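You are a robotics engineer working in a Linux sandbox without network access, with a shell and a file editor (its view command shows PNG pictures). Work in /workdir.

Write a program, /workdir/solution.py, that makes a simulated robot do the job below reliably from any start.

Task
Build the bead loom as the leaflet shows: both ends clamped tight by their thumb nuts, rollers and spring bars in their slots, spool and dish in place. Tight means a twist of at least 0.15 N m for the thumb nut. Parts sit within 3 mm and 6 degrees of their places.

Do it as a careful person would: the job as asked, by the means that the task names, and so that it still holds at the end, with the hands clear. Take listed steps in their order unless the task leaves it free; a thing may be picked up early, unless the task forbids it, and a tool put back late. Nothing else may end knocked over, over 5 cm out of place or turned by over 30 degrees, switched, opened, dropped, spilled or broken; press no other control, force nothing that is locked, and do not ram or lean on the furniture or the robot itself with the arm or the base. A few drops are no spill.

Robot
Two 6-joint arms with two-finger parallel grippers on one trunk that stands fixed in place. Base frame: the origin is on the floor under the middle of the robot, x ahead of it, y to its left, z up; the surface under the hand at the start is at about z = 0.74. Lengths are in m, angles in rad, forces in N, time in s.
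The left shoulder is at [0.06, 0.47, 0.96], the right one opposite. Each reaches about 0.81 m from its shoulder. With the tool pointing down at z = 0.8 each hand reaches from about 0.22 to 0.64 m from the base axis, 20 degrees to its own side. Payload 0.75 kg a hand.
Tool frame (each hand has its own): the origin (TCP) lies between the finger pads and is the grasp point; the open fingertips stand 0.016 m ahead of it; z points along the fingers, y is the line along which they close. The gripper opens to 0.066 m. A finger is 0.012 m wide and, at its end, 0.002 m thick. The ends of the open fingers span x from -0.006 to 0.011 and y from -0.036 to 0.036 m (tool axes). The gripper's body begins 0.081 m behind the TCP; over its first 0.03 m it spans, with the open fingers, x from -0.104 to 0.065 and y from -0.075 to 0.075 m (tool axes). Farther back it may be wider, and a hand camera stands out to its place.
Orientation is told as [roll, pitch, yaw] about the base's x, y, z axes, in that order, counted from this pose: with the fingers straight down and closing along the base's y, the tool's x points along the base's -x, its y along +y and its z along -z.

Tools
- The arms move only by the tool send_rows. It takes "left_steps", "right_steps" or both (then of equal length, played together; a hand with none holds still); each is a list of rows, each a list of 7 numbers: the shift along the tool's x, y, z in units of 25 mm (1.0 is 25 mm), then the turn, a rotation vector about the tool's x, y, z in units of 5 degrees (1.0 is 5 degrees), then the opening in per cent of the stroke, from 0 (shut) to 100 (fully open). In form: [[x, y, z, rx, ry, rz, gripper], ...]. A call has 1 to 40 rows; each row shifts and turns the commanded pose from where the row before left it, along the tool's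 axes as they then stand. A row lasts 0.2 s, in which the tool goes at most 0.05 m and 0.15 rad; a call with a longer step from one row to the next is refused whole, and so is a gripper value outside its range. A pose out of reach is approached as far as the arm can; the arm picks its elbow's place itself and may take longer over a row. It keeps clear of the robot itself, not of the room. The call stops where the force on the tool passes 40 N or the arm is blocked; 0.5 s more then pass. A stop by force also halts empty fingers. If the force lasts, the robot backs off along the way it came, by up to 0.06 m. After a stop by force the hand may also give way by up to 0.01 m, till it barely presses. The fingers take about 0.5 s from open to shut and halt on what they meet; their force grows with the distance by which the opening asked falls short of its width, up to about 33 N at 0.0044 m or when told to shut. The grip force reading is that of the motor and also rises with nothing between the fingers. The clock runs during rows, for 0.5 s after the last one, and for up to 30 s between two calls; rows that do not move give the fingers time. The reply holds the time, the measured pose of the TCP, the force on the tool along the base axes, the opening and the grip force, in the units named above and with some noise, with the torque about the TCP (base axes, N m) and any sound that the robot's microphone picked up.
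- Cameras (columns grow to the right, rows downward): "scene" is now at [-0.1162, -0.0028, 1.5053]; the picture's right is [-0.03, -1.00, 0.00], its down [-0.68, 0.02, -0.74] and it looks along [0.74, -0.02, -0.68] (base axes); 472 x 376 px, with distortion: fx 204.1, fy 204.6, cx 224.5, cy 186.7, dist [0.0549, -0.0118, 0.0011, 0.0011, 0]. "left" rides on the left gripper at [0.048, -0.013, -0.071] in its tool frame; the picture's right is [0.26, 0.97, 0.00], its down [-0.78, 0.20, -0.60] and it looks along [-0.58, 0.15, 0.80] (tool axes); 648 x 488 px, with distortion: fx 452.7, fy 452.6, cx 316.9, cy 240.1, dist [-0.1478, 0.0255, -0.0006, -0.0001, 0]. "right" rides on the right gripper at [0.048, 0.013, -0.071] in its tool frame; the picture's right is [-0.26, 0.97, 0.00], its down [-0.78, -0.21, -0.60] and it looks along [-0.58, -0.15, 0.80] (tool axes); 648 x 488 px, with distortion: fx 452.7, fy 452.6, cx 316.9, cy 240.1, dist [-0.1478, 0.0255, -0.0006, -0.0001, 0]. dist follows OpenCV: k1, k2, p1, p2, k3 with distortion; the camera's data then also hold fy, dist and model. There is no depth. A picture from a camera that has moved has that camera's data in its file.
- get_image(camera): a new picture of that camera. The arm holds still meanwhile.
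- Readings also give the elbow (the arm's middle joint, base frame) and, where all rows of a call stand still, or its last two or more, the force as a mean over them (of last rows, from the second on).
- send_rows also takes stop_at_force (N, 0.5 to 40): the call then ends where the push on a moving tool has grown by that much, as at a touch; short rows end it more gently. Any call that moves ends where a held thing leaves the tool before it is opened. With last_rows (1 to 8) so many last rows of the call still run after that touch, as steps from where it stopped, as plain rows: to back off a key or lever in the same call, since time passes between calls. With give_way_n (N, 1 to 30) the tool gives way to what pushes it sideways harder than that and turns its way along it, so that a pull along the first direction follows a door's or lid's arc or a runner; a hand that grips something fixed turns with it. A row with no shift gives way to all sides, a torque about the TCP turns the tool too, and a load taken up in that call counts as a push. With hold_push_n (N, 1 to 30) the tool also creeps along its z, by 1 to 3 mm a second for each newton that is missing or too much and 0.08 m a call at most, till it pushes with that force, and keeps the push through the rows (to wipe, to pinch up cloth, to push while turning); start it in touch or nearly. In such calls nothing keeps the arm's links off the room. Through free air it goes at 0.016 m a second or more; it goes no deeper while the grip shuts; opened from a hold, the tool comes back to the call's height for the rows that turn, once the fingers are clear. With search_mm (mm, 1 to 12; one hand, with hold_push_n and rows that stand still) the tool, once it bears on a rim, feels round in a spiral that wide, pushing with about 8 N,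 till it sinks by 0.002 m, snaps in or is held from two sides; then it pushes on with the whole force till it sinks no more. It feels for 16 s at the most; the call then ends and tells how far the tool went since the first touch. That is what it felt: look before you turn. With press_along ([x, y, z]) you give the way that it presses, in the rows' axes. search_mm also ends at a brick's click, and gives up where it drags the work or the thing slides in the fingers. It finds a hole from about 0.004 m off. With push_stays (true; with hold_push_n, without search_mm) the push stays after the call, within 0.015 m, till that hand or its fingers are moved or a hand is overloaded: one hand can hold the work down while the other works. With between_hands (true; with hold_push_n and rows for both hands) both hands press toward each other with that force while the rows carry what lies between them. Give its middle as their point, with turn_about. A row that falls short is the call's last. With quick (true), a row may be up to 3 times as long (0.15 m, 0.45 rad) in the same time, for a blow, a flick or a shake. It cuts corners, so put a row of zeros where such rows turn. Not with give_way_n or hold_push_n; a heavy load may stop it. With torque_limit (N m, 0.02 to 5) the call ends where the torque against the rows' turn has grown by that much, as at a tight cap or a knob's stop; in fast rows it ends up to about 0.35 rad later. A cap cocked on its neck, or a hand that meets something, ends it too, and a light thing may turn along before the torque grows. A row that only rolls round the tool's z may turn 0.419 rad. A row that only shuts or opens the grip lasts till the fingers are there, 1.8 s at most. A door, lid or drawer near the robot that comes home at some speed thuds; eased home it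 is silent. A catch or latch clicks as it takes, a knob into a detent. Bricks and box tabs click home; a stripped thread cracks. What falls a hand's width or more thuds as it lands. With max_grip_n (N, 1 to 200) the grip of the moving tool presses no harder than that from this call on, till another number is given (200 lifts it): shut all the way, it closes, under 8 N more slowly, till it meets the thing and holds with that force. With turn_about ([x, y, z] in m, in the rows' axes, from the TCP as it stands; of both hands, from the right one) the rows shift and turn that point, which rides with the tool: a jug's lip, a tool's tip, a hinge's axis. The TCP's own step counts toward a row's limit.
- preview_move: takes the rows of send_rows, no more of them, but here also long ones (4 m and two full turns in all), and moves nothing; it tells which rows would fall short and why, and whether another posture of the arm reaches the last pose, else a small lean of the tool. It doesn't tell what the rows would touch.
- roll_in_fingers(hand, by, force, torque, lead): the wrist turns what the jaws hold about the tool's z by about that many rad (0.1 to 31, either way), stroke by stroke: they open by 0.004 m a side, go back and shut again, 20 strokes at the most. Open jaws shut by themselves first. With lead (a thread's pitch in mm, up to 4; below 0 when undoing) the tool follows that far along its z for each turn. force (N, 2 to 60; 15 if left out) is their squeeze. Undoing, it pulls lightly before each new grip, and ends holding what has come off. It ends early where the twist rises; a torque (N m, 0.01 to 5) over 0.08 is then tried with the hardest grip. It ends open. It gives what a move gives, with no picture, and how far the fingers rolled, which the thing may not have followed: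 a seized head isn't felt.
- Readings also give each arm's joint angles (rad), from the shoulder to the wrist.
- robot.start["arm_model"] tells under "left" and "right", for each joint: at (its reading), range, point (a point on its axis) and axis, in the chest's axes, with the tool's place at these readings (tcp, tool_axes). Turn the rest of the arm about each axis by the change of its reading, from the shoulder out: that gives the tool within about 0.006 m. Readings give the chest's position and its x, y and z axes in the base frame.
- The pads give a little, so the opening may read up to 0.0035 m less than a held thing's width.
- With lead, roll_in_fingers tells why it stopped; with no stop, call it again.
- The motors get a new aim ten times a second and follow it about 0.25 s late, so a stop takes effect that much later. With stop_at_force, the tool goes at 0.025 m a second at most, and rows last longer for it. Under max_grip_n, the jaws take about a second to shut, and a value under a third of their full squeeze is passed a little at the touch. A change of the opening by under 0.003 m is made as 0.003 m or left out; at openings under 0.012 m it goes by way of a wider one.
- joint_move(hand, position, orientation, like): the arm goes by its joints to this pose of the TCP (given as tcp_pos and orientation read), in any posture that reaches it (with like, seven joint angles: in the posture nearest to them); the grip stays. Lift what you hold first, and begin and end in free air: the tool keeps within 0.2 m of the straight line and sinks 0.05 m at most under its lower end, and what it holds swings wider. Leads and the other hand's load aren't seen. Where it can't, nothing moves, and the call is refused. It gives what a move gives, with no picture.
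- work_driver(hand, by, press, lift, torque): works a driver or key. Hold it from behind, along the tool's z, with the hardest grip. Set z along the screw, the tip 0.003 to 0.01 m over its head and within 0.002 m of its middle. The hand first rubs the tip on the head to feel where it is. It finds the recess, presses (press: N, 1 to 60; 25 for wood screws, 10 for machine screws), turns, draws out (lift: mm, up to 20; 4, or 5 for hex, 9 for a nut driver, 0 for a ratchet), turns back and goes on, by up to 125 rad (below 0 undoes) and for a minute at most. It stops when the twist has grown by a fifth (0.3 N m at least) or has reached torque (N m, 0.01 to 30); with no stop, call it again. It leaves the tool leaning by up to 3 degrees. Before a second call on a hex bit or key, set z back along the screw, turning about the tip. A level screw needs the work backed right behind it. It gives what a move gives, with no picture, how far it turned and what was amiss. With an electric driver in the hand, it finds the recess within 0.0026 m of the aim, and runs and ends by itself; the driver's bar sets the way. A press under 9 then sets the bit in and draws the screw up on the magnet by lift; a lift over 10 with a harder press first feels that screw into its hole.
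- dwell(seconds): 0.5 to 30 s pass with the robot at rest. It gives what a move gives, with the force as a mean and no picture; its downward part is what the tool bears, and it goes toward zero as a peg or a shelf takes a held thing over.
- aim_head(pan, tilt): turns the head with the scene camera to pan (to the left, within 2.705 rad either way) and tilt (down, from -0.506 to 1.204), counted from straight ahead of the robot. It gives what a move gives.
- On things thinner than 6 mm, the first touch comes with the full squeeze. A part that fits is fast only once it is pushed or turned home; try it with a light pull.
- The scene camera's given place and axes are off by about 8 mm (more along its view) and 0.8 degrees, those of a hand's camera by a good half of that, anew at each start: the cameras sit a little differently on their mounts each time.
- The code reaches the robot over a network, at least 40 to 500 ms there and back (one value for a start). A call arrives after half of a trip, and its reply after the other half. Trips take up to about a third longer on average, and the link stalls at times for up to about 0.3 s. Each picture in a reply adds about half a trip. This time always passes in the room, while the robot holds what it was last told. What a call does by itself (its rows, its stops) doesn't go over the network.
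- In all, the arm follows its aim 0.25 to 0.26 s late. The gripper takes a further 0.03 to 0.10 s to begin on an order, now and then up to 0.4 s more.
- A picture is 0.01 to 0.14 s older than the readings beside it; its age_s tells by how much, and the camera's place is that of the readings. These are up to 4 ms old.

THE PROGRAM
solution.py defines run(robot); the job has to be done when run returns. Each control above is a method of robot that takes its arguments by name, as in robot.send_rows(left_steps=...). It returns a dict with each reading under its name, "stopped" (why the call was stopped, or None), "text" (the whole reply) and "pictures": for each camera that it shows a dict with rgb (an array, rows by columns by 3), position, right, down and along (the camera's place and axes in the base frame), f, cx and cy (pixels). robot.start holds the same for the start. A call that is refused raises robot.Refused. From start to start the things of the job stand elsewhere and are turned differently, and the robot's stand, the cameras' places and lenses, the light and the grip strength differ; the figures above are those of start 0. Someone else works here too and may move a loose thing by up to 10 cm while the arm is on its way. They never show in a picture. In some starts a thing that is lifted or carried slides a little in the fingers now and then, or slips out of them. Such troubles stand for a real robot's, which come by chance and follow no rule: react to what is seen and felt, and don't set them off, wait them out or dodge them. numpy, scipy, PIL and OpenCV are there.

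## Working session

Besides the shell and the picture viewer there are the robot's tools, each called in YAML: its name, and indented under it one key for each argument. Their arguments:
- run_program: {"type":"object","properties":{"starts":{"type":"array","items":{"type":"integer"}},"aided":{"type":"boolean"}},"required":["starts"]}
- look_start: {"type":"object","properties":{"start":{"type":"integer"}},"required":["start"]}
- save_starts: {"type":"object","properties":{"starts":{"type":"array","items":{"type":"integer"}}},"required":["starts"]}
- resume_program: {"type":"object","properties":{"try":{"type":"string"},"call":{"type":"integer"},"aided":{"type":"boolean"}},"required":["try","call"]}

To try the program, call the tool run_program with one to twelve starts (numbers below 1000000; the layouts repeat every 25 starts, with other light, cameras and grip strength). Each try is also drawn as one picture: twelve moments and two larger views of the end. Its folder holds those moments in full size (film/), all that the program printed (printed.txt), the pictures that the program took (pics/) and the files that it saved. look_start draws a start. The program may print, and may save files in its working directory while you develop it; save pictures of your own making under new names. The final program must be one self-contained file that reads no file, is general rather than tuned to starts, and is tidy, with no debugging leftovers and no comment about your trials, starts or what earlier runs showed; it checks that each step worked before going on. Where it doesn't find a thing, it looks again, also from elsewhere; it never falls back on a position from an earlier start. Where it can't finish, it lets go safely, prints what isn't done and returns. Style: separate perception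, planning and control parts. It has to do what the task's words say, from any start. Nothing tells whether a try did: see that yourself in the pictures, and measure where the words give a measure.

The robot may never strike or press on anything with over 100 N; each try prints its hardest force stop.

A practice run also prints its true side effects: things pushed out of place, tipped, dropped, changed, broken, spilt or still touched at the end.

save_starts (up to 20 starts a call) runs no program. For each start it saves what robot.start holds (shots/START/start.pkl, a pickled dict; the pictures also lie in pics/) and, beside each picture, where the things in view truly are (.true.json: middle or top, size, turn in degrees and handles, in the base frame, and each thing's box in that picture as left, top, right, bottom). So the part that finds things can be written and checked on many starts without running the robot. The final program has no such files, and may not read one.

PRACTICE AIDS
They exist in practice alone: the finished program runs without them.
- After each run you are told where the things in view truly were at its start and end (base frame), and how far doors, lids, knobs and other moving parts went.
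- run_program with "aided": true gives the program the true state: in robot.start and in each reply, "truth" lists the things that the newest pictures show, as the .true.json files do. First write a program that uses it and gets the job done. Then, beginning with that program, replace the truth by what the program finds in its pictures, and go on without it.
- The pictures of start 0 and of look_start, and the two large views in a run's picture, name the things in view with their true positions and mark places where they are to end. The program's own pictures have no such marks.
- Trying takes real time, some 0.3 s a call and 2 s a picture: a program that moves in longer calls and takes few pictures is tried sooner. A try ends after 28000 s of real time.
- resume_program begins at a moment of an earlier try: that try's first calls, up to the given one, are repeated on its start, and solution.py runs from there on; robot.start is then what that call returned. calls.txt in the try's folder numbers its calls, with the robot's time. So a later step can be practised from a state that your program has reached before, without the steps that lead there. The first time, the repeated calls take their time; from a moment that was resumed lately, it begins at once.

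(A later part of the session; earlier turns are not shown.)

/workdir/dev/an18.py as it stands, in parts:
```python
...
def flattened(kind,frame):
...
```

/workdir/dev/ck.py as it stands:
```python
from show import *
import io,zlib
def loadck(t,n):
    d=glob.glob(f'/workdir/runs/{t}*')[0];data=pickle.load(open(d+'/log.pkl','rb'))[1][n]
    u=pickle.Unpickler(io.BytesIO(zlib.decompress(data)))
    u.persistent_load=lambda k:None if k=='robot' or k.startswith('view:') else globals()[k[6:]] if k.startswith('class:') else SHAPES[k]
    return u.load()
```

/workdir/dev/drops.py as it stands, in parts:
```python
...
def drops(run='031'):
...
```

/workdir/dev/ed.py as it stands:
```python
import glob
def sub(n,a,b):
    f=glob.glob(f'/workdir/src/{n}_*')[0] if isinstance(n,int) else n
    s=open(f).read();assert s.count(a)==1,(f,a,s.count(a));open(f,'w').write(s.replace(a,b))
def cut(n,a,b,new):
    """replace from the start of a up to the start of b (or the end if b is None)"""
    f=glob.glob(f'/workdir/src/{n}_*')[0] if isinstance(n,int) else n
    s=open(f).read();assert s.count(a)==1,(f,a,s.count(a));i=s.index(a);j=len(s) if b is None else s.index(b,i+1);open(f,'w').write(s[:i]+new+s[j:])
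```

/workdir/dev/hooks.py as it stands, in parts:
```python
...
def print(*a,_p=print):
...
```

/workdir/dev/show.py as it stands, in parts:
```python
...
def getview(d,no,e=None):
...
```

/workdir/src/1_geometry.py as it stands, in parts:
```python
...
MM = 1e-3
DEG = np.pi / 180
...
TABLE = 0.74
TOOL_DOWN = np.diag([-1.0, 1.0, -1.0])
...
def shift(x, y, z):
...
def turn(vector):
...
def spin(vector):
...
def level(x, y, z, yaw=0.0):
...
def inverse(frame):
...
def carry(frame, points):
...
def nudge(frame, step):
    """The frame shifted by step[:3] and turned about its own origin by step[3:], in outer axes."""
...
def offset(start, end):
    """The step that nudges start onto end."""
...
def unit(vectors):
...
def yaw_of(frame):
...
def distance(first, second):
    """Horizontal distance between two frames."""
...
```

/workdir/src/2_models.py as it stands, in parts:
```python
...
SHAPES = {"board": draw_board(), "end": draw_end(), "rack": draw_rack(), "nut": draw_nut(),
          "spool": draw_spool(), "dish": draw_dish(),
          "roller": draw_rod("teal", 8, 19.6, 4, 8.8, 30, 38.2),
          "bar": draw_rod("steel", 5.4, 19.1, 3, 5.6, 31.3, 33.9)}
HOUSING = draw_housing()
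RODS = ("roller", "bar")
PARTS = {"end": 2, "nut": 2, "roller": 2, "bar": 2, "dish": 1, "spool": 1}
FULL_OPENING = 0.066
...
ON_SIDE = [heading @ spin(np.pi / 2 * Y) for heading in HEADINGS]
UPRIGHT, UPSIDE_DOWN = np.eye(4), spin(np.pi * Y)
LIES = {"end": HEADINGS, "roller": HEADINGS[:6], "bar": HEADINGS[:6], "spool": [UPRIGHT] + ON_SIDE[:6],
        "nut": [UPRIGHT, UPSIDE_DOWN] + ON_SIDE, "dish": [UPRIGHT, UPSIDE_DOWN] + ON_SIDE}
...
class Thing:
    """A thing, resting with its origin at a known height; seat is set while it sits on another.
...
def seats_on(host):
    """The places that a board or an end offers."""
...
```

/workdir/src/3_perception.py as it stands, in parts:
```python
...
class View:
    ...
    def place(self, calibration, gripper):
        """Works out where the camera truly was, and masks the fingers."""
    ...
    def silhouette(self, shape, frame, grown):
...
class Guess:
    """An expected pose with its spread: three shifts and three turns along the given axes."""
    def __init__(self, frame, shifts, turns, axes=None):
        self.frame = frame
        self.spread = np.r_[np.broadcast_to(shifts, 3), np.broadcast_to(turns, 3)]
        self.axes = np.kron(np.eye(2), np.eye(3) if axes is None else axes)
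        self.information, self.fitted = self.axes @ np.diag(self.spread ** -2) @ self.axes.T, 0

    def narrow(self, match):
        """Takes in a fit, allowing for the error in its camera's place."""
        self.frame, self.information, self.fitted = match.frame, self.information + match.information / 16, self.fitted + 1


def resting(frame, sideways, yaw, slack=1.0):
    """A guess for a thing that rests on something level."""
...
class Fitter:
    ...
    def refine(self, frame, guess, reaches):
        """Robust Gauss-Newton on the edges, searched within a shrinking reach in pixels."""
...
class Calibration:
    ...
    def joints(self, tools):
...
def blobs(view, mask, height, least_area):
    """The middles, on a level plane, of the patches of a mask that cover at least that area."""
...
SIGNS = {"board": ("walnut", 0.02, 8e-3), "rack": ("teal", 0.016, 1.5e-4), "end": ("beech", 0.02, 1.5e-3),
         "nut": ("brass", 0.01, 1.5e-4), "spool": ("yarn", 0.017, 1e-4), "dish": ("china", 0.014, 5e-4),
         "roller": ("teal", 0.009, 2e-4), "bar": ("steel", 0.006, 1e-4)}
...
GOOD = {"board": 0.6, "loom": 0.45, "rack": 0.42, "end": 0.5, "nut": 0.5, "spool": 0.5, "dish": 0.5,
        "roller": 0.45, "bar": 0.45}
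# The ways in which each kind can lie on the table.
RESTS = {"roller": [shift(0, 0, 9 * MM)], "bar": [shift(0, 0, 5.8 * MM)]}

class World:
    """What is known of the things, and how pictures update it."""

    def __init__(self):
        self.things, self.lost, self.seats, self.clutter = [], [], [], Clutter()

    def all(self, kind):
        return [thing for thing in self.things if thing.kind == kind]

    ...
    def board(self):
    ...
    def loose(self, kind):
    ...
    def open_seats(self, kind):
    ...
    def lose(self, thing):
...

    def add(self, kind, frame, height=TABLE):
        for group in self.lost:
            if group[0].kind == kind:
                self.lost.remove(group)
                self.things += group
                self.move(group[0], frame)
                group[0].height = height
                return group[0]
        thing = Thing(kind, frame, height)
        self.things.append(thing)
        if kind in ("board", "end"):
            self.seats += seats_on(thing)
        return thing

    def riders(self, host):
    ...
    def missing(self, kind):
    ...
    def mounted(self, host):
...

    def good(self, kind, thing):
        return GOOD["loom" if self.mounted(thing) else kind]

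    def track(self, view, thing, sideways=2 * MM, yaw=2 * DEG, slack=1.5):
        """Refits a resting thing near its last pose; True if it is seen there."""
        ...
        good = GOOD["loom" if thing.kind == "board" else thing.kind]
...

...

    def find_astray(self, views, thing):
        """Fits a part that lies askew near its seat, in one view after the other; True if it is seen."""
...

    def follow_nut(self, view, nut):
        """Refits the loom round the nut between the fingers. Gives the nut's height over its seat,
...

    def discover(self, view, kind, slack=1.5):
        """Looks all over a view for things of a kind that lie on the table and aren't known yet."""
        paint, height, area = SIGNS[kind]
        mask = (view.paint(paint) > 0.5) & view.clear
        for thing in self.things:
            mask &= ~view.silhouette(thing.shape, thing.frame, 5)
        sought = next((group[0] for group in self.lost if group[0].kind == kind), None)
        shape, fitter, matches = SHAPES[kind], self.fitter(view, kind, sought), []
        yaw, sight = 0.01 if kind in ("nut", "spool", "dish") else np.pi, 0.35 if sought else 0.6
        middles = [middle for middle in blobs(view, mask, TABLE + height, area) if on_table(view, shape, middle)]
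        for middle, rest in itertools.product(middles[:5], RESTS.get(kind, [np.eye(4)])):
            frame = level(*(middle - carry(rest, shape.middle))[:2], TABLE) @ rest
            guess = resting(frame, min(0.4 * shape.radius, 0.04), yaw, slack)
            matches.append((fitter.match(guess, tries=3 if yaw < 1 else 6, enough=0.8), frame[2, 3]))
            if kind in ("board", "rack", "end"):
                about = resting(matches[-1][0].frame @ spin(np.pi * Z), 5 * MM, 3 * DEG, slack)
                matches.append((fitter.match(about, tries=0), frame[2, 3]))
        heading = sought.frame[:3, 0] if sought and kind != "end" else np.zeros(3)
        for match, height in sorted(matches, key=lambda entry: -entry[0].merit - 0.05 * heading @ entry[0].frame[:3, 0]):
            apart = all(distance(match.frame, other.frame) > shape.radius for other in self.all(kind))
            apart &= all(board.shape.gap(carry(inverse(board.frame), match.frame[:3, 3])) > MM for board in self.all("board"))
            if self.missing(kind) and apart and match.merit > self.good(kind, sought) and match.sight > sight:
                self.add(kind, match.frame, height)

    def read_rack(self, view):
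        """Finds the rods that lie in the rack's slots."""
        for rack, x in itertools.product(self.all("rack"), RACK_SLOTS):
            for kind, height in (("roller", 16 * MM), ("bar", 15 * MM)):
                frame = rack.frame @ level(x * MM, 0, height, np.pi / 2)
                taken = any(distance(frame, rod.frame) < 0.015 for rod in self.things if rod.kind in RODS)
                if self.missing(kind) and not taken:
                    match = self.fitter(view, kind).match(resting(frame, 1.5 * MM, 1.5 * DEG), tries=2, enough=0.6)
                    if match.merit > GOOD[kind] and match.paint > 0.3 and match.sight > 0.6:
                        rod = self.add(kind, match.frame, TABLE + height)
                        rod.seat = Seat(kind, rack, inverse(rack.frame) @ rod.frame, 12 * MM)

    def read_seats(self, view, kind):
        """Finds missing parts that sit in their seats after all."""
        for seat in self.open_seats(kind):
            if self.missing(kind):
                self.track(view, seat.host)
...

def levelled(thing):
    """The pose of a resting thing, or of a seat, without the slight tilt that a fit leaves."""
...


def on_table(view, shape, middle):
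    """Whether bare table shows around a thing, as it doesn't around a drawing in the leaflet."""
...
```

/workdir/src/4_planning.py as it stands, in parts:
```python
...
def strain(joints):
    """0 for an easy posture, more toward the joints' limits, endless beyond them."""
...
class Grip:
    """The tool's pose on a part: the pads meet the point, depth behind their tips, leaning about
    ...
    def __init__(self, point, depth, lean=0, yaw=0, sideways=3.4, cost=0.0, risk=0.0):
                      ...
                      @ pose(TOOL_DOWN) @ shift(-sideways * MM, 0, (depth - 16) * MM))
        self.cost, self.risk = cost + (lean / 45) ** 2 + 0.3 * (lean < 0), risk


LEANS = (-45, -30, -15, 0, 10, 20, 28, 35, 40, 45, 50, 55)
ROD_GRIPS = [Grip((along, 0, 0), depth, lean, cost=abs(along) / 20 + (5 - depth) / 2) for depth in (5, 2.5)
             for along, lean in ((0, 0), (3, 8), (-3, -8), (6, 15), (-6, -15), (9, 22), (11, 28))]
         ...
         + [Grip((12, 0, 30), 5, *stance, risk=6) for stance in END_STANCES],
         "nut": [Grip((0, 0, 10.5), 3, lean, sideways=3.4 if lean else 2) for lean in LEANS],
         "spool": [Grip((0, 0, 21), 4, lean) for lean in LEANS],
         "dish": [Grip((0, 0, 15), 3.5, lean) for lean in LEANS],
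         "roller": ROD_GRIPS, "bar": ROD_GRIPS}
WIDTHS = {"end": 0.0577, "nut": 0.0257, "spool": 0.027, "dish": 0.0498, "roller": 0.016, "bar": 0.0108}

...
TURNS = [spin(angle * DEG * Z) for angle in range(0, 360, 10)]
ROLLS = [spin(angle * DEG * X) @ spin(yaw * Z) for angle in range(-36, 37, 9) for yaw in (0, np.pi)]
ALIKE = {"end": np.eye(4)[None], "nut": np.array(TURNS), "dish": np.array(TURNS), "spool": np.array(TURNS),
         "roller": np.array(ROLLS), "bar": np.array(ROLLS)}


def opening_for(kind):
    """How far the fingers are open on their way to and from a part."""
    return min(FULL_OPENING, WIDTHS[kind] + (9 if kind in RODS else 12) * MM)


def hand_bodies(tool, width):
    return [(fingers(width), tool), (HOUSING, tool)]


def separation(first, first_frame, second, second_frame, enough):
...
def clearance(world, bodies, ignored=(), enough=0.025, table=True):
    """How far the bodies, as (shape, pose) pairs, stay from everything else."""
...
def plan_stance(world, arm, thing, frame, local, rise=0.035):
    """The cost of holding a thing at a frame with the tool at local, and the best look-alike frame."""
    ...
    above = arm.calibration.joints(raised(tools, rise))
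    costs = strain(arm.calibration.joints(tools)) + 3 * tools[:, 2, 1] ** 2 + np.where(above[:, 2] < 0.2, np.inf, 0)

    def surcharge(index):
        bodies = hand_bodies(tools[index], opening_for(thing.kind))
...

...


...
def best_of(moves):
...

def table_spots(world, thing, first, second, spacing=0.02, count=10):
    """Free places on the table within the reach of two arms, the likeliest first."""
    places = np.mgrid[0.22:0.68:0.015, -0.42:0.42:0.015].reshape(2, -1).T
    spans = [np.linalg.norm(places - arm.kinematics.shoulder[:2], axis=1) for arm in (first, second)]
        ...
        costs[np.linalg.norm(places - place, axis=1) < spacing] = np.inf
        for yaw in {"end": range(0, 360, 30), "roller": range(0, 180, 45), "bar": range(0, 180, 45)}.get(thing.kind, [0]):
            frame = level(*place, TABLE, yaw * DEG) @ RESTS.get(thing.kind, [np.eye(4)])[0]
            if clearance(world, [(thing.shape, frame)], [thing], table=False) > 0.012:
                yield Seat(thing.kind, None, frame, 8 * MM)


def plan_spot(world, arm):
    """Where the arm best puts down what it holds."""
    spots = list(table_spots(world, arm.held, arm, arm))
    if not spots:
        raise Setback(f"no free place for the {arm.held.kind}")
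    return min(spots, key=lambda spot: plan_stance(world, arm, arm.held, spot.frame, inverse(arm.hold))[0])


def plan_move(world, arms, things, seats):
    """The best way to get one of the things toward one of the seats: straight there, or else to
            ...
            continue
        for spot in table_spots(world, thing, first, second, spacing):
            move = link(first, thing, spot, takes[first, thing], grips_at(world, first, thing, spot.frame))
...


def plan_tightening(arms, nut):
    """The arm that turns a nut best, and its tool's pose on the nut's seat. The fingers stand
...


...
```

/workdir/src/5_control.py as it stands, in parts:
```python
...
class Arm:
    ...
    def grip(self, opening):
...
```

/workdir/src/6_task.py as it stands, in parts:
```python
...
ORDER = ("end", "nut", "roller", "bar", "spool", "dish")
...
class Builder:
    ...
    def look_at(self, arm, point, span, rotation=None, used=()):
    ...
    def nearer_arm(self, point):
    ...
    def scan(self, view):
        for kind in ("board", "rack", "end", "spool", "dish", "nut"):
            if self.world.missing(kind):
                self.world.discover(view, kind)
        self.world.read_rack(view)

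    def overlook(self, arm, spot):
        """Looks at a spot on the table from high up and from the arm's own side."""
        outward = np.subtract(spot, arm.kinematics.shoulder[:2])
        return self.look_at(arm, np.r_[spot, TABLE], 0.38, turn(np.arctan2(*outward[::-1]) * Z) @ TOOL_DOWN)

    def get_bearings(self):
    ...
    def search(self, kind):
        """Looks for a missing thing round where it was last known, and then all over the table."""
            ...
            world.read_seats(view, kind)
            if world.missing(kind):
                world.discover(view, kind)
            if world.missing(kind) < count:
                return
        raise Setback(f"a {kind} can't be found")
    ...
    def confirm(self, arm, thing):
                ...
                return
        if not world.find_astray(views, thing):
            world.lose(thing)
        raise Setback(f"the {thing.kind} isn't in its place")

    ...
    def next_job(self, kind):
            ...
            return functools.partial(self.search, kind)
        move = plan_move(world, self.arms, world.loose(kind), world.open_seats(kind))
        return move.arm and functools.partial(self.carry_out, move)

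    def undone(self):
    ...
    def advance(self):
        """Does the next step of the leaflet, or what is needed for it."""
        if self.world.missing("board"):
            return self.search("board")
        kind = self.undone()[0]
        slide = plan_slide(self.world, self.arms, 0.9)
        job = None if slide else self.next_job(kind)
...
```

View /tmp/a.png

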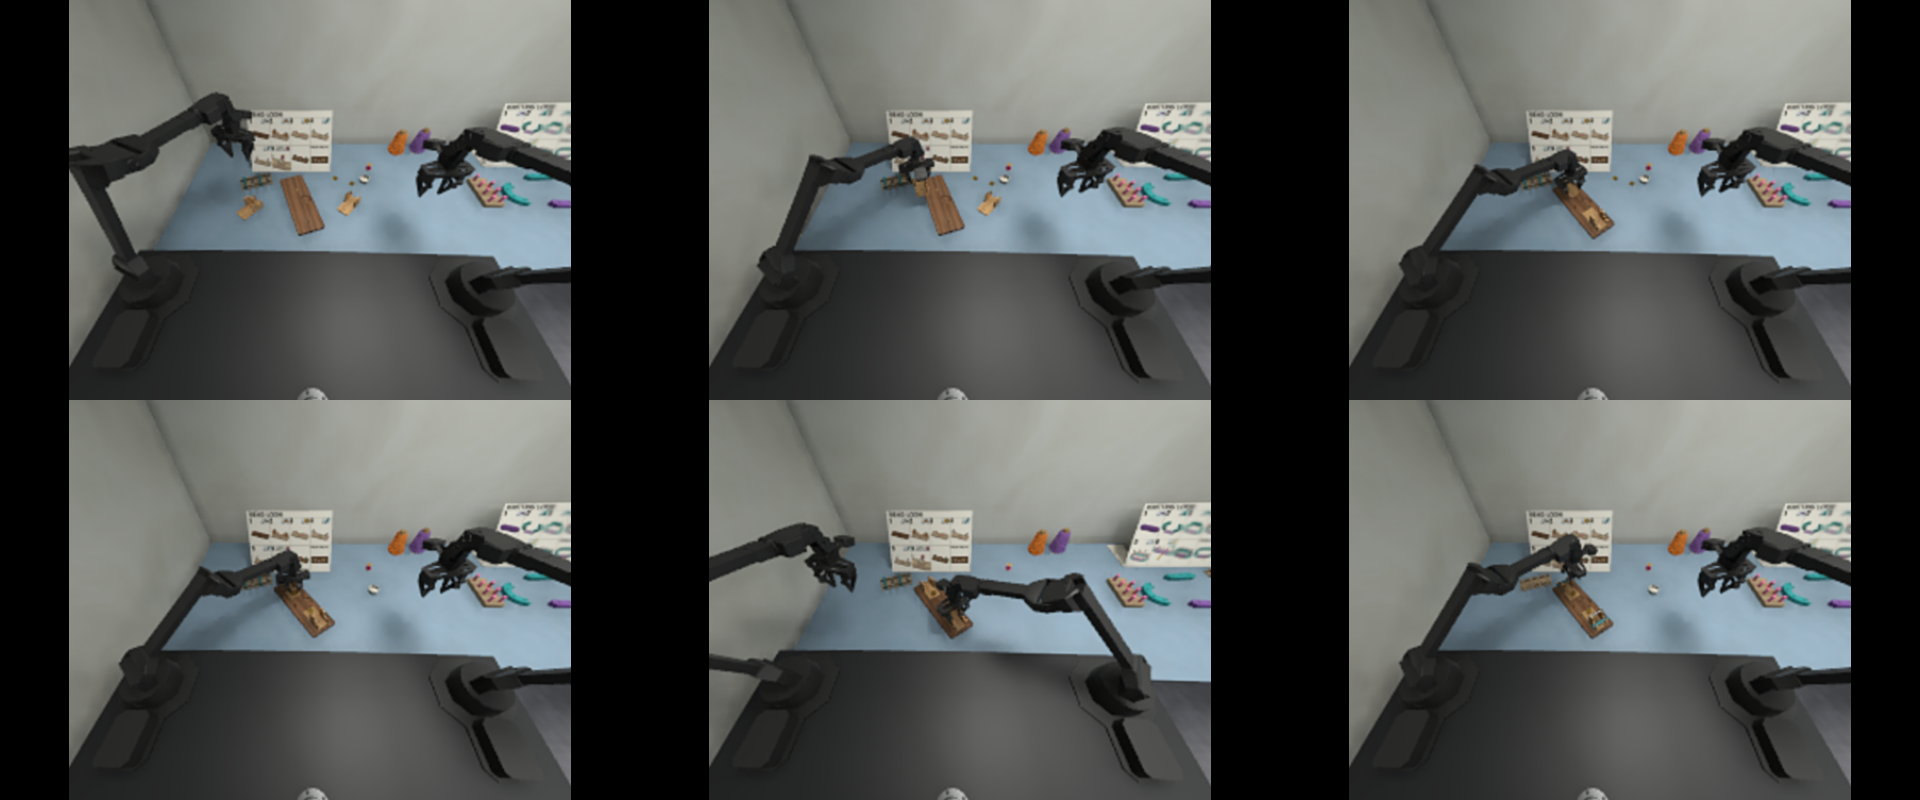

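```bash
cd /workdir/dev && cat > e11.py <<'E'
from ed import *
# ---- perception
cut(3,'# The ways in which each kind can lie on the table.','class World:','\n\n')
sub(3,'''"roller": 0.45, "bar": 0.45}
''','''"roller": 0.45, "bar": 0.45}
''')
sub(3,'''    def add(self, kind, frame, height=TABLE):
        for group in self.lost:
            if group[0].kind == kind:
                self.lost.remove(group)
                self.things += group
                self.move(group[0], frame)
                group[0].height = height
                return group[0]
        thing = Thing(kind, frame, height)
        self.things.append(thing)
        if kind in ("board", "end"):
            self.seats += seats_on(thing)
        return thing
''','''    def sought(self, kind):
        return next((group[0] for group in self.lost if group[0].kind == kind), None)

    def add(self, kind, frame, height=TABLE):
        thing = self.sought(kind)
        if thing:
            self.things += self.lost.pop([group[0] for group in self.lost].index(thing))
            self.move(thing, frame)
            thing.height = height
            return thing
        thing = Thing(kind, frame, height)
        self.things.append(thing)
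        if kind in ("board", "end"):
            self.seats += seats_on(thing)
        return thing
''')
cut(3,'    def good(self, kind, thing):','    def track(self','')
cut(3,'    def find_astray(','    def follow_nut(','')
cut(3,'    def discover(','    def read_rack(','''    def discover(self, view, kind, slack=1.5):
        """Looks all over a view for things of a kind that stand upright on the table and aren't known yet."""
        shape, sought, (paint, height, area) = SHAPES[kind], self.sought(kind), SIGNS[kind]
        mask = (view.paint(shape.paints[0] if sought else paint) > 0.5) & view.clear
        for thing in self.things:
            mask &= ~view.silhouette(thing.shape, thing.frame, 5)
        fitter, matches = self.fitter(view, kind, sought), []
        yaw, sight = 0.01 if kind in ROUND else np.pi, 0.35 if sought else 0.6
        for middle in [middle for middle in blobs(view, mask, TABLE + height, area) if on_table(view, shape, middle)][:5]:
            guess = resting(level(*(middle - shape.middle)[:2], TABLE), min(0.4 * shape.radius, 0.04), yaw, slack)
            matches.append(fitter.match(guess, tries=3 if kind in ROUND else 6, enough=0.8))
            if kind not in ROUND:
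                matches.append(fitter.match(resting(matches[-1].frame @ spin(np.pi * Z), 5 * MM, 3 * DEG, slack), tries=0))
        heading, good = sought.frame[:3, 0] if sought else np.zeros(3), GOOD["loom" if self.mounted(sought) else kind]
        for match in sorted(matches, key=lambda match: -match.merit - 0.05 * heading @ match.frame[:3, 0]):
            apart = all(distance(match.frame, other.frame) > shape.radius for other in self.all(kind))
            apart &= all(board.shape.gap(carry(inverse(board.frame), match.frame[:3, 3])) > MM for board in self.all("board"))
            if self.missing(kind) and apart and match.merit > good and match.sight > sight:
                self.add(kind, match.frame)

    def gap(self, points):
        """How far points are from the table and the known things."""
        gaps = [thing.shape.gap(carry(inverse(thing.frame), points)) for thing in self.things]
        return np.min(gaps + [points[:, 2] - TABLE], 0)

    def hints(self, view, kind):
        """Where patches of a part's paint that no known thing explains lie, on the table or on things."""
        paint, height, area = SIGNS[kind]
        mask = (view.paint(paint) > 0.5) & view.clear
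        for thing in self.things:
            mask &= ~view.silhouette(thing.shape, thing.frame, 3) | (view.paint(paint) > view.paint(thing.shape.paints[0]))
        rays = [np.linspace(view.camera[:3, 3], middle, 200) for middle in blobs(view, mask, TABLE + height, area)]
        return [ray[np.argmax(self.gap(ray) < height + MM)] for ray in rays[:5]]

    def landed(self, shape, frame, eye):
        """The nearest pose along the line of sight at which a shape rests on something, or None."""
        way = unit(carry(frame, shape.middle) - eye)
        steps = np.arange(-30, 31)[:, None] * MM * way
        free = np.array([self.gap(carry(frame, shape.probes[::2]) + step).min() > -2 * MM for step in steps])
        stops = steps[:-1][free[:-1] & ~free[1:]]
        return shift(*min(stops, key=np.linalg.norm) + 1.5 * MM * way / way[2]) @ frame if len(stops) else None

    def locate(self, views, kind, point):
        """The pose of a part that lies anyhow near a point, or None if most views don't show one.
        Of the poses in which it rests on something, the one that explains most edges wins."""
        shape, fitters, starts, best = SHAPES[kind], [self.fitter(view, kind) for view in views], [], (0, None)
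        for lie, fitter in itertools.product(LIES[kind], fitters):
            match = fitter.match(Guess(shift(*point) @ lie @ shift(*-shape.middle), 9 * MM, 12 * DEG), tries=2)
            if abs((lie[:3, :3] @ shape.axis - match.frame[:3, :3] @ shape.axis)[2]) < 0.75:
                starts.append((match, fitter))
        for start, first in sorted(starts, key=lambda pair: -pair[0].merit)[:3 * len(views)]:
            for frame, tilt, worth in ((flattened(shape, start.frame), 0.3 * DEG, 1), (start.frame, 8 * DEG, 0.75)):
                frame = self.landed(shape, frame, first.view.camera[:3, 3])
                if frame is None:
                    continue
                guess = Guess(frame, (4 * MM, 4 * MM, 0.3 * MM), (tilt, tilt, 5 * DEG))
                for fitter in sorted(fitters, key=lambda fitter: fitter is not first):
                    guess.narrow(fitter.refine(guess.frame, guess, (9, 6, 4, 3, 2)), 0.8 * GOOD[kind])
                checks = [fitter.refine(guess.frame, Guess(guess.frame, 0.5 * MM, DEG), (4, 3, 2)) for fitter in fitters]
                evidence = worth * sum(check.count * max(0, check.edges - 0.4) for check in checks)
                if evidence > best[0] and np.median([check.merit for check in checks]) > 0.9 * GOOD[kind]:
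                    best = evidence, guess.frame
        return best[1]

''')
sub(3,'''        self.information, self.fitted = self.axes @ np.diag(self.spread ** -2) @ self.axes.T, 0

    def narrow(self, match):
        """Takes in a fit, allowing for the error in its camera's place."""
        self.frame, self.information, self.fitted = match.frame, self.information + match.information / 16, self.fitted + 1
''','''        self.information = self.axes @ np.diag(self.spread ** -2) @ self.axes.T

    def narrow(self, match, good):
        """Takes in a fit if it is good, allowing for the error in its camera's place."""
        if match.merit > good:
            self.frame, self.information = match.frame, self.information + match.information / 16
''')
cut(3,'def levelled(thing):','def on_table(','''def flattened(shape, frame):
    """The pose turned so that the shape's axis is upright or level, whichever is nearer."""
    axis = frame[:3, :3] @ shape.axis
    hinge = np.cross(axis, unit(axis * (Z if abs(axis[2]) > 0.7 else X + Y)))
    return nudge(frame, np.r_[0, 0, 0, unit(hinge) * np.arcsin(np.linalg.norm(hinge))])


def levelled(thing):
    """The pose of a resting thing, or of a seat, without the slight tilt that a fit leaves."""
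    frame = thing.frame
    if thing.kind in RODS:
        frame = level(*frame[:3, 3], yaw_of(frame)) @ spin(-np.arcsin(frame[2, 0]) * Y)
    flat = flattened(SHAPES[thing.kind], frame)
    return flat if np.linalg.norm(offset(frame, flat)) < 4 * DEG else frame


''')
sub(2,'RODS = ("roller", "bar")\n','RODS, ROUND = ("roller", "bar"), ("nut", "spool", "dish")\n')
sub(2,'''UPRIGHT, UPSIDE_DOWN = np.eye(4), spin(np.pi * Y)''','''UPRIGHT, UPSIDE_DOWN = np.eye(4), spin(np.pi * Y)''')
# ---- planning
sub(4,'''cost + (lean / 45) ** 2 + 0.3 * (lean < 0), risk''','''cost + min(1.5, (lean / 45) ** 2) + 0.3 * (lean < 0), risk''')
cut(4,'''         "nut": [Grip(''','''         "roller": ROD_GRIPS''','''         "nut": [Grip((0, 0, 10.5), 3, lean, sideways=3.4 if lean else 2) for lean in LEANS]
         + [Grip((0, 0, 7.5), 2.3, lean, sideways=3.8 - 2.6 * np.sign(lean)) for lean in FROM_BELOW],
         "spool": [Grip((0, 0, 21), 4, lean) for lean in LEANS],
         "dish": [Grip((0, 0, 15), 3.5, lean) for lean in LEANS] + [Grip((0, 0, 8), 3.5, lean) for lean in FROM_BELOW],
''')
sub(4,'LEANS = (-45, -30, -15, 0, 10, 20, 28, 35, 40, 45, 50, 55)','LEANS, FROM_BELOW = (-90, -45, -30, -15, 0, 10, 20, 28, 35, 40, 45, 50, 55, 90), (-133, 138)')
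sub(4,'''ALIKE = {"end": np.eye(4)[None], "nut": np.array(TURNS), "dish": np.array(TURNS), "spool": np.array(TURNS),
         "roller": np.array(ROLLS), "bar": np.array(ROLLS)}
''','''ALIKE = {"end": np.eye(4)[None], "nut": np.array(TURNS), "dish": np.array(TURNS),
         "spool": np.vstack([TURNS, TURNS @ shift(0, 0, 34 * MM) @ UPSIDE_DOWN]),
         "roller": np.array(ROLLS), "bar": np.array(ROLLS)}


def uprightness(kind, frame):
    """1 for a part the right way up, 0 on its side and -1 upside down."""
    return (frame @ ALIKE[kind])[:, 2, 2].max()


def toppled(thing):
    return uprightness(thing.kind, levelled(thing)) < 0.7
''')
sub(4,'''    costs = strain(arm.calibration.joints(tools)) + 3 * tools[:, 2, 1] ** 2 + np.where(above[:, 2] < 0.2, np.inf, 0)
''','''    costs = strain(arm.calibration.joints(tools)) + 3 * tools[:, 2, 1] ** 2
    costs[(above[:, 2] < 0.2) | (tools[:, 2, 2] > -0.45)] = np.inf
''')
sub(4,'''def table_spots(world, thing, first, second, spacing=0.02, count=10):
    """Free places on the table within the reach of two arms, the likeliest first."""
''','''def table_spots(world, thing, first, second, spacing=0.02, sideways=False, count=10):
    """Free places on the table within the reach of two arms, the likeliest first. On them the
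    thing stands upright, or if sideways also lies on its side."""
    lies = [lie for lie in LIES[thing.kind] if uprightness(thing.kind, lie) > 0.7 - sideways]
''')
cut(4,'''        for yaw in {"end": range''','''            if clearance(world, [(thing.shape, frame)]''','''        for lie in lies:
            frame = shift(*place, TABLE - carry(lie, thing.shape.hull)[:, 2].min()) @ lie
''')
sub(4,'''    spots = list(table_spots(world, arm.held, arm, arm))
''','''    spots = list(table_spots(world, arm.held, arm, arm, sideways=True))
''')
sub(4,'''table_spots(world, thing, first, second, spacing):''','''table_spots(world, thing, first, second, spacing, toppled(thing)):''')
sub(4,'''def plan_tightening(''','''def plan_righting(world, arms, thing):
    """The best way to get a toppled part upright on the table. One that is upside down takes two
    moves, and lies on its side between them."""
    return best_of(plan_move(world, [arm], [thing], list(table_spots(world, thing, arm, arm, 0.06))) for arm in arms)


def plan_tightening(''')
# ---- task
sub(6,'''            if self.world.missing(kind):
                self.world.discover(view, kind)
        self.world.read_rack(view)
''','''            if self.world.missing(kind) and not (kind in PARTS and self.world.sought(kind)):
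                self.world.discover(view, kind)
        self.world.read_rack(view)
''')
sub(6,'''    def overlook(self, arm, spot):
        """Looks at a spot on the table from high up and from the arm's own side."""
        outward = np.subtract(spot, arm.kinematics.shoulder[:2])
        return self.look_at(arm, np.r_[spot, TABLE], 0.38, turn(np.arctan2(*outward[::-1]) * Z) @ TOOL_DOWN)
''','''    def look_from(self, arm, point, span, bearing=0):
        """Looks down at a point from the arm's own side, or from so many degrees round it."""
        outward = point - arm.kinematics.shoulder
        return self.look_at(arm, point, span, turn((np.arctan2(outward[1], outward[0]) + bearing * DEG) * Z) @ TOOL_DOWN)

    def overlook(self, arm, spot):
        return self.look_from(arm, np.r_[spot, TABLE], 0.38)

    def examine(self, view, kind, point):
        """Finds out from several sides whether and how a part lies where a view hints at one."""
        world, shape = self.world, SHAPES[kind]
        frame = world.locate([view], kind, point)
        if frame is not None:
            point = carry(frame, shape.middle)
            arm = self.nearer_arm(point)
            views = [self.look_from(arm, point, 0.16 + 0.7 * shape.radius, bearing) for bearing in (-120, -40, 40, 120)]
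            frame = world.locate(views, kind, point)
        if frame is not None:
            world.add(kind, frame, frame[2, 3])
''')
sub(6,'''            if world.missing(kind):
                world.discover(view, kind)
            if world.missing(kind) < count:
''','''            for hint in world.hints(view, kind) if kind in PARTS else ():
                if world.missing(kind) == count:
                    self.examine(view, kind, hint)
            if world.missing(kind) < count:
''')
sub(6,'''        if not world.find_astray(views, thing):
            world.lose(thing)
        raise''','''        point = thing.middle + thing.seat.entry / 2 * Z
        world.lose(thing)
        frame = world.locate(views, thing.kind, point)
        if frame is not None:
            world.add(thing.kind, frame, frame[2, 3])
        raise''')
sub(6,'''        move = plan_move(world, self.arms, world.loose(kind), world.open_seats(kind))
        return move.arm''','''        upright = [thing for thing in world.loose(kind) if not toppled(thing)]
        if upright:
            move = plan_move(world, self.arms, upright, world.open_seats(kind))
        else:
            move = plan_righting(world, self.arms, world.loose(kind)[0])
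        return move.arm''')
sub(6,'''        if self.world.missing("board"):
            return self.search("board")
        kind = self.undone()[0]
''','''        for kind in ("board", "rack") + ORDER:
            if self.world.sought(kind):
                return self.search(kind)
        kind = self.undone()[0]
''')
E
python e11.py && grep -n "RESTS\|find_astray\|\.good(\|fitted" ../src/*.py; sed -n '/^SIGNS/,/^class World/p' ../src/3_perception.py
```

```text
../src/3_perception.py:136:    """A fitted pose: the share of edges that agree, of paint that agrees, and of the thing in sight,
../src/3_perception.py:465:        """Fits a thing past all the others; the board is fitted as one piece with its mounted ends."""
SIGNS = {"board": ("walnut", 0.02, 8e-3), "rack": ("teal", 0.016, 1.5e-4), "end": ("beech", 0.02, 1.5e-3),
         "nut": ("brass", 0.01, 1.5e-4), "spool": ("yarn", 0.017, 1e-4), "dish": ("china", 0.014, 5e-4),
         "roller": ("teal", 0.009, 2e-4), "bar": ("steel", 0.006, 1e-4)}
# The least merit of a fit that counts.
GOOD = {"board": 0.6, "loom": 0.45, "rack": 0.42, "end": 0.5, "nut": 0.5, "spool": 0.5, "dish": 0.5,
        "roller": 0.45, "bar": 0.45}


class World:
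```

```bash
cd /workdir/dev && python - <<'E'
from ed import *
sub(4,'''    return min(spots, key=lambda spot: plan_stance(world, arm, arm.held, spot.frame, inverse(arm.hold))[0])
''','''    return min(spots, key=lambda spot: plan_stance(world, arm, arm.held, spot.frame, inverse(arm.hold))[0] + 9 * toppled(spot))
''')
E
cat > an20.py <<'E'
from drops import *
def tilt(kind,T): return np.degrees(np.arccos(np.clip(T[2,:3]@SHAPES[kind].axis,-1,1)))
kinds=sys.argv[1].split(',')
for t,d,e in drops():
    if e['kind'] not in kinds: continue
    b=loadck(t,e['n']);w=b.world;c=np.array(e['truth']['centre']);k=e['kind'];V=[getview(d,x['no'],x) for x in e['views']];out=[];p=None
    t0=time.time()
    for v in V[:2]:
        o=[]
        for h in w.hints(v,k):
            r=w.locate([v],k,h)
            if r is None: o.append('-');continue
            m=carry(r,SHAPES[k].middle);ok=np.linalg.norm(m-c)<.04;o.append('Y' if ok else 'other')
            if ok and p is None: p=m
        out.append(' '.join(o))
        if p is not None: break
    t1=time.time()
    if p is None: p=c+.008;out.append('NOHINT')
    r=w.locate(V[2:],k,p);t2=time.time()
    if r is None: print(t[9:],k,e['n'],out,'NOT FOUND');continue
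    th=w.add(k,r,r[2,3]);s=''
    m=plan_righting(w,b.arms,th) if toppled(th) else plan_move(w,b.arms,[th],w.open_seats(k) or list(table_spots(w,th,*b.arms)))
    s='no move' if not m.arm else '%s cost %.1f lean %.0f -> %s up%.0f'%(m.arm.hand,m.cost,np.degrees(np.arctan2(m.grip.local[0,2],-m.grip.local[2,2])),'seat' if m.seat.host else m.seat.frame[:2,3],uprightness(k,m.seat.frame))
    print(t[9:],k,e['n'],e['truth']['tilt'],out,((carry(r,SHAPES[k].middle)-c)*1e3).round(1),'tilt %.0f'%tilt(k,r),s,'%.0f+%.0f+%.0fs'%(t1-t0,t2-t1,time.time()-t2),flush=True)
E
(OMP_NUM_THREADS=1 timeout 575 python an20.py nut > /tmp/o1 2>&1 &  OMP_NUM_THREADS=1 timeout 575 python an20.py spool,bar,dish > /tmp/o2 2>&1; wait); cat /tmp/o1 /tmp/o2
```

```text
0 nut 118 0 ['Y -'] [-4.9  7.7 -0.5] tilt 0 right cost 0.9 lean 10 -> seat up1 5+8+1s
0 nut 144 0 ['', 'Y'] [-5.   8.8 -0.5] tilt 0 right cost 2.1 lean 28 -> seat up1 2+8+1s
1 nut 94 180 ['Y'] [ 1.6 -2.8 -0.9] tilt 180 right cost 7.3 lean 138 -> [ 0.43 -0.16] up0 3+9+44s
1 nut 121 180 ['Y'] [ 0.5 -2.5 -0. ] tilt 180 right cost 7.3 lean 138 -> [ 0.43 -0.16] up0 2+9+21s
2 nut 123 180 ['Y'] [-1.4 -4.4  0. ] tilt 180 right cost 7.7 lean -133 -> [ 0.31 -0.06] up0 2+9+20s
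2 nut 151 0 ['Y'] [-1.8 -5.1  0.3] tilt 1 right cost 0.7 lean 20 -> seat up1 2+8+0s
3 nut 95 180 ['Y'] [-2.2 -0.   0.3] tilt 180 right cost 7.1 lean 138 -> [ 0.35 -0.18] up0 2+8+23s
3 nut 122 0 ['Y'] [-1.9  0.1 -0. ] tilt 0 right cost 0.5 lean 0 -> seat up1 2+9+1s
5 nut 97 0 ['Y other'] [ 1.6 -1.7  0.5] tilt 0 right cost 1.5 lean 40 -> seat up1 5+8+1s
5 nut 125 180 ['-', '', 'NOHINT'] [ 0.9 -2.9  0.5] tilt 180 right cost 7.0 lean 138 -> [ 0.35 -0.1 ] up0 3+8+23s
6 nut 178 ['Y'] NOT FOUND
6 nut 206 0 ['Y'] [-0.7 -1.7 -0.6] tilt 1 right cost 1.7 lean 20 -> seat up1 2+8+1s
9 nut 149 180 ['Y'] [ 2.6  0.5 -0.8] tilt 180 right cost 7.3 lean 138 -> [ 0.34 -0.06] up0 2+8+56s
9 nut 175 0 ['', 'Y'] [ 3.1  0.1 -1.3] tilt 0 right cost 1.7 lean 28 -> seat up1 3+8+1s
0 bar 203 90 ['- other - Y other'] [-9.4  7.  -1.1] tilt 90 left cost 3.1 lean 15 -> seat up1 8+7+0s
0 bar 257 90 ['- other Y other other'] [-11.2   9.3   1.9] tilt 90 left cost 0.5 lean 0 -> seat up1 10+8+0s
0 spool 286 0 ['Y'] [-2.9  8.6  0.2] tilt 1 right cost 1.0 lean 35 -> seat up1 2+7+0s
0 dish 312 0 ['- Y'] [-4.2  8.6 -0. ] tilt 0 right cost 1.3 lean 20 -> seat up1 5+9+0s
1 spool 202 90 ['Y - -'] [ 1.2 -4.  -0.9] tilt 91 right cost 1.8 lean -45 -> [ 0.31 -0.18] up1 6+7+2s
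1 dish 230 0 ['- Y'] [-0.7 -3.4  0.4] tilt 0 right cost 1.0 lean 20 -> seat up1 5+9+0s
2 spool 179 0 ['Y -'] [ 0.4 -4.8 -1.3] tilt 1 right cost 0.9 lean 35 -> seat up1 4+8+0s
2 dish 206 21 ['other Y'] [-0.7 -4.4  0.6] tilt 21 right cost 1.3 lean 20 -> seat up1 5+11+1s
3 spool 176 90 ['Y'] [-1.7  0.7  0.1] tilt 91 right cost 1.4 lean 45 -> [ 0.35 -0.22] up1 2+8+2s
5 bar 179 90 ['- Y -'] [ 4.3 -2.5 -0.2] tilt 90 no move 5+7+0s
5 bar 231 89 ['other Y - -'] [ 6.  -1.7 -0.9] tilt 90 left cost 0.4 lean 0 -> seat up1 6+7+0s
5 spool 259 0 ['Y -'] [ 3.  -2.6 -0. ] tilt 1 right cost 0.5 lean 20 -> seat up1 4+7+0s
5 dish 287 0 ['other Y'] [ 3.  -3.3 -0.1] tilt 1 right cost 1.9 lean 35 -> seat up1 4+9+0s
6 bar 263 90 ['Y - - -'] [-2.1 -1.2 -0.6] tilt 90 no move 7+8+1s
6 bar 292 90 ['other Y - -'] [-2.4 -1.2 -0.2] tilt 90 left cost 2.1 lean 0 -> seat up1 7+7+0s
6 spool 321 180 ['Y -'] [-1.9 -1.6 -1.2] tilt 1 left cost 0.2 lean 0 -> seat up1 4+8+0s
6 dish 351 0 ['other Y'] [-0.8 -2.   0.1] tilt 0 right cost 1.0 lean 20 -> seat up1 5+9+1s
7 bar 169 90 ['other Y - - -'] [-3.1 -2.2 -0.6] tilt 90 left cost 2.7 lean 8 -> seat up1 8+7+1s
7 bar 221 90 ['Y - -'] [-3.5 -2.2 -2.1] tilt 90 left cost 2.6 lean 0 -> seat up1 6+7+1s
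7 spool 248 180 ['-', '', 'NOHINT'] [-3.6 -2.1 -0.4] tilt 1 right cost 1.1 lean 35 -> seat up1 2+7+0s
7 dish 274 0 ['- Y other'] [-3.8 -2.2 -0.3] tilt 0 right cost 1.0 lean 20 -> seat up1 7+9+1s
9 bar 230 89 ['- Y'] [ 0.7  2.2 -1.1] tilt 90 left cost 0.5 lean 8 -> seat up1 3+9+0s
9 bar 256 90 ['- Y - other other'] [1.8 1.8 0.1] tilt 90 left cost 1.4 lean 8 -> seat up1 9+8+0s
9 spool 289 90 ['', 'Y'] [3.8 0.9 0.1] tilt 91 right cost 2.0 lean 50 -> [ 0.25 -0.14] up1 2+7+1s
9 dish 315 0 ['other Y'] [3.5 0.4 0.5] tilt 1 right cost 1.3 lean 28 -> seat up1 5+9+1s
```

```bash
cd /workdir; ls; wc -l src/*; ls dev; ls runs | tail -20
```

```text
dev
pics
runs
shots
solution.py
src
src_bak_024
src_bak_030
start0
   139 src/1_geometry.py
   342 src/2_models.py
   626 src/3_perception.py
   344 src/4_planning.py
   155 src/5_control.py
   462 src/6_task.py
  2068 total
an1.py
an10.py
an11.py
an12.py
an13.py
an14.py
an15.py
an16.py
an17.py
an18.py
an19.py
an2.py
an20.py
an3.py
an4.py
an5.py
an6.py
an7.py
an8.py
an9.py
base.py
ck.py
drops.py
dry.py
e1.py
e10.py
e11.py
e2.py
e3.py
e4.py
e5.py
e6.py
e7.py
e8.py
e9.py
ed.py
fr.py
geo.py
hooks.py
kin.py
layouts.py
lib.py
m1.py
m10.py
m11.py
m12.py
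m13.py
m14.py
m15.py
m16.py
m2.py
m3.py
m4.py
m5.py
m6.py
m7.py
m8.py
m9.py
mk.py
mont.py
multi.py
plot.py
show.py
t1.py
029_start22
029_start23
029_start24
029_start38
030_start23
030_start25
030_start26
030_start27
030_start28
030_start30
030_start34
030_start49
031_start0
031_start1
031_start2
031_start3
031_start5
031_start6
031_start7
031_start9
```

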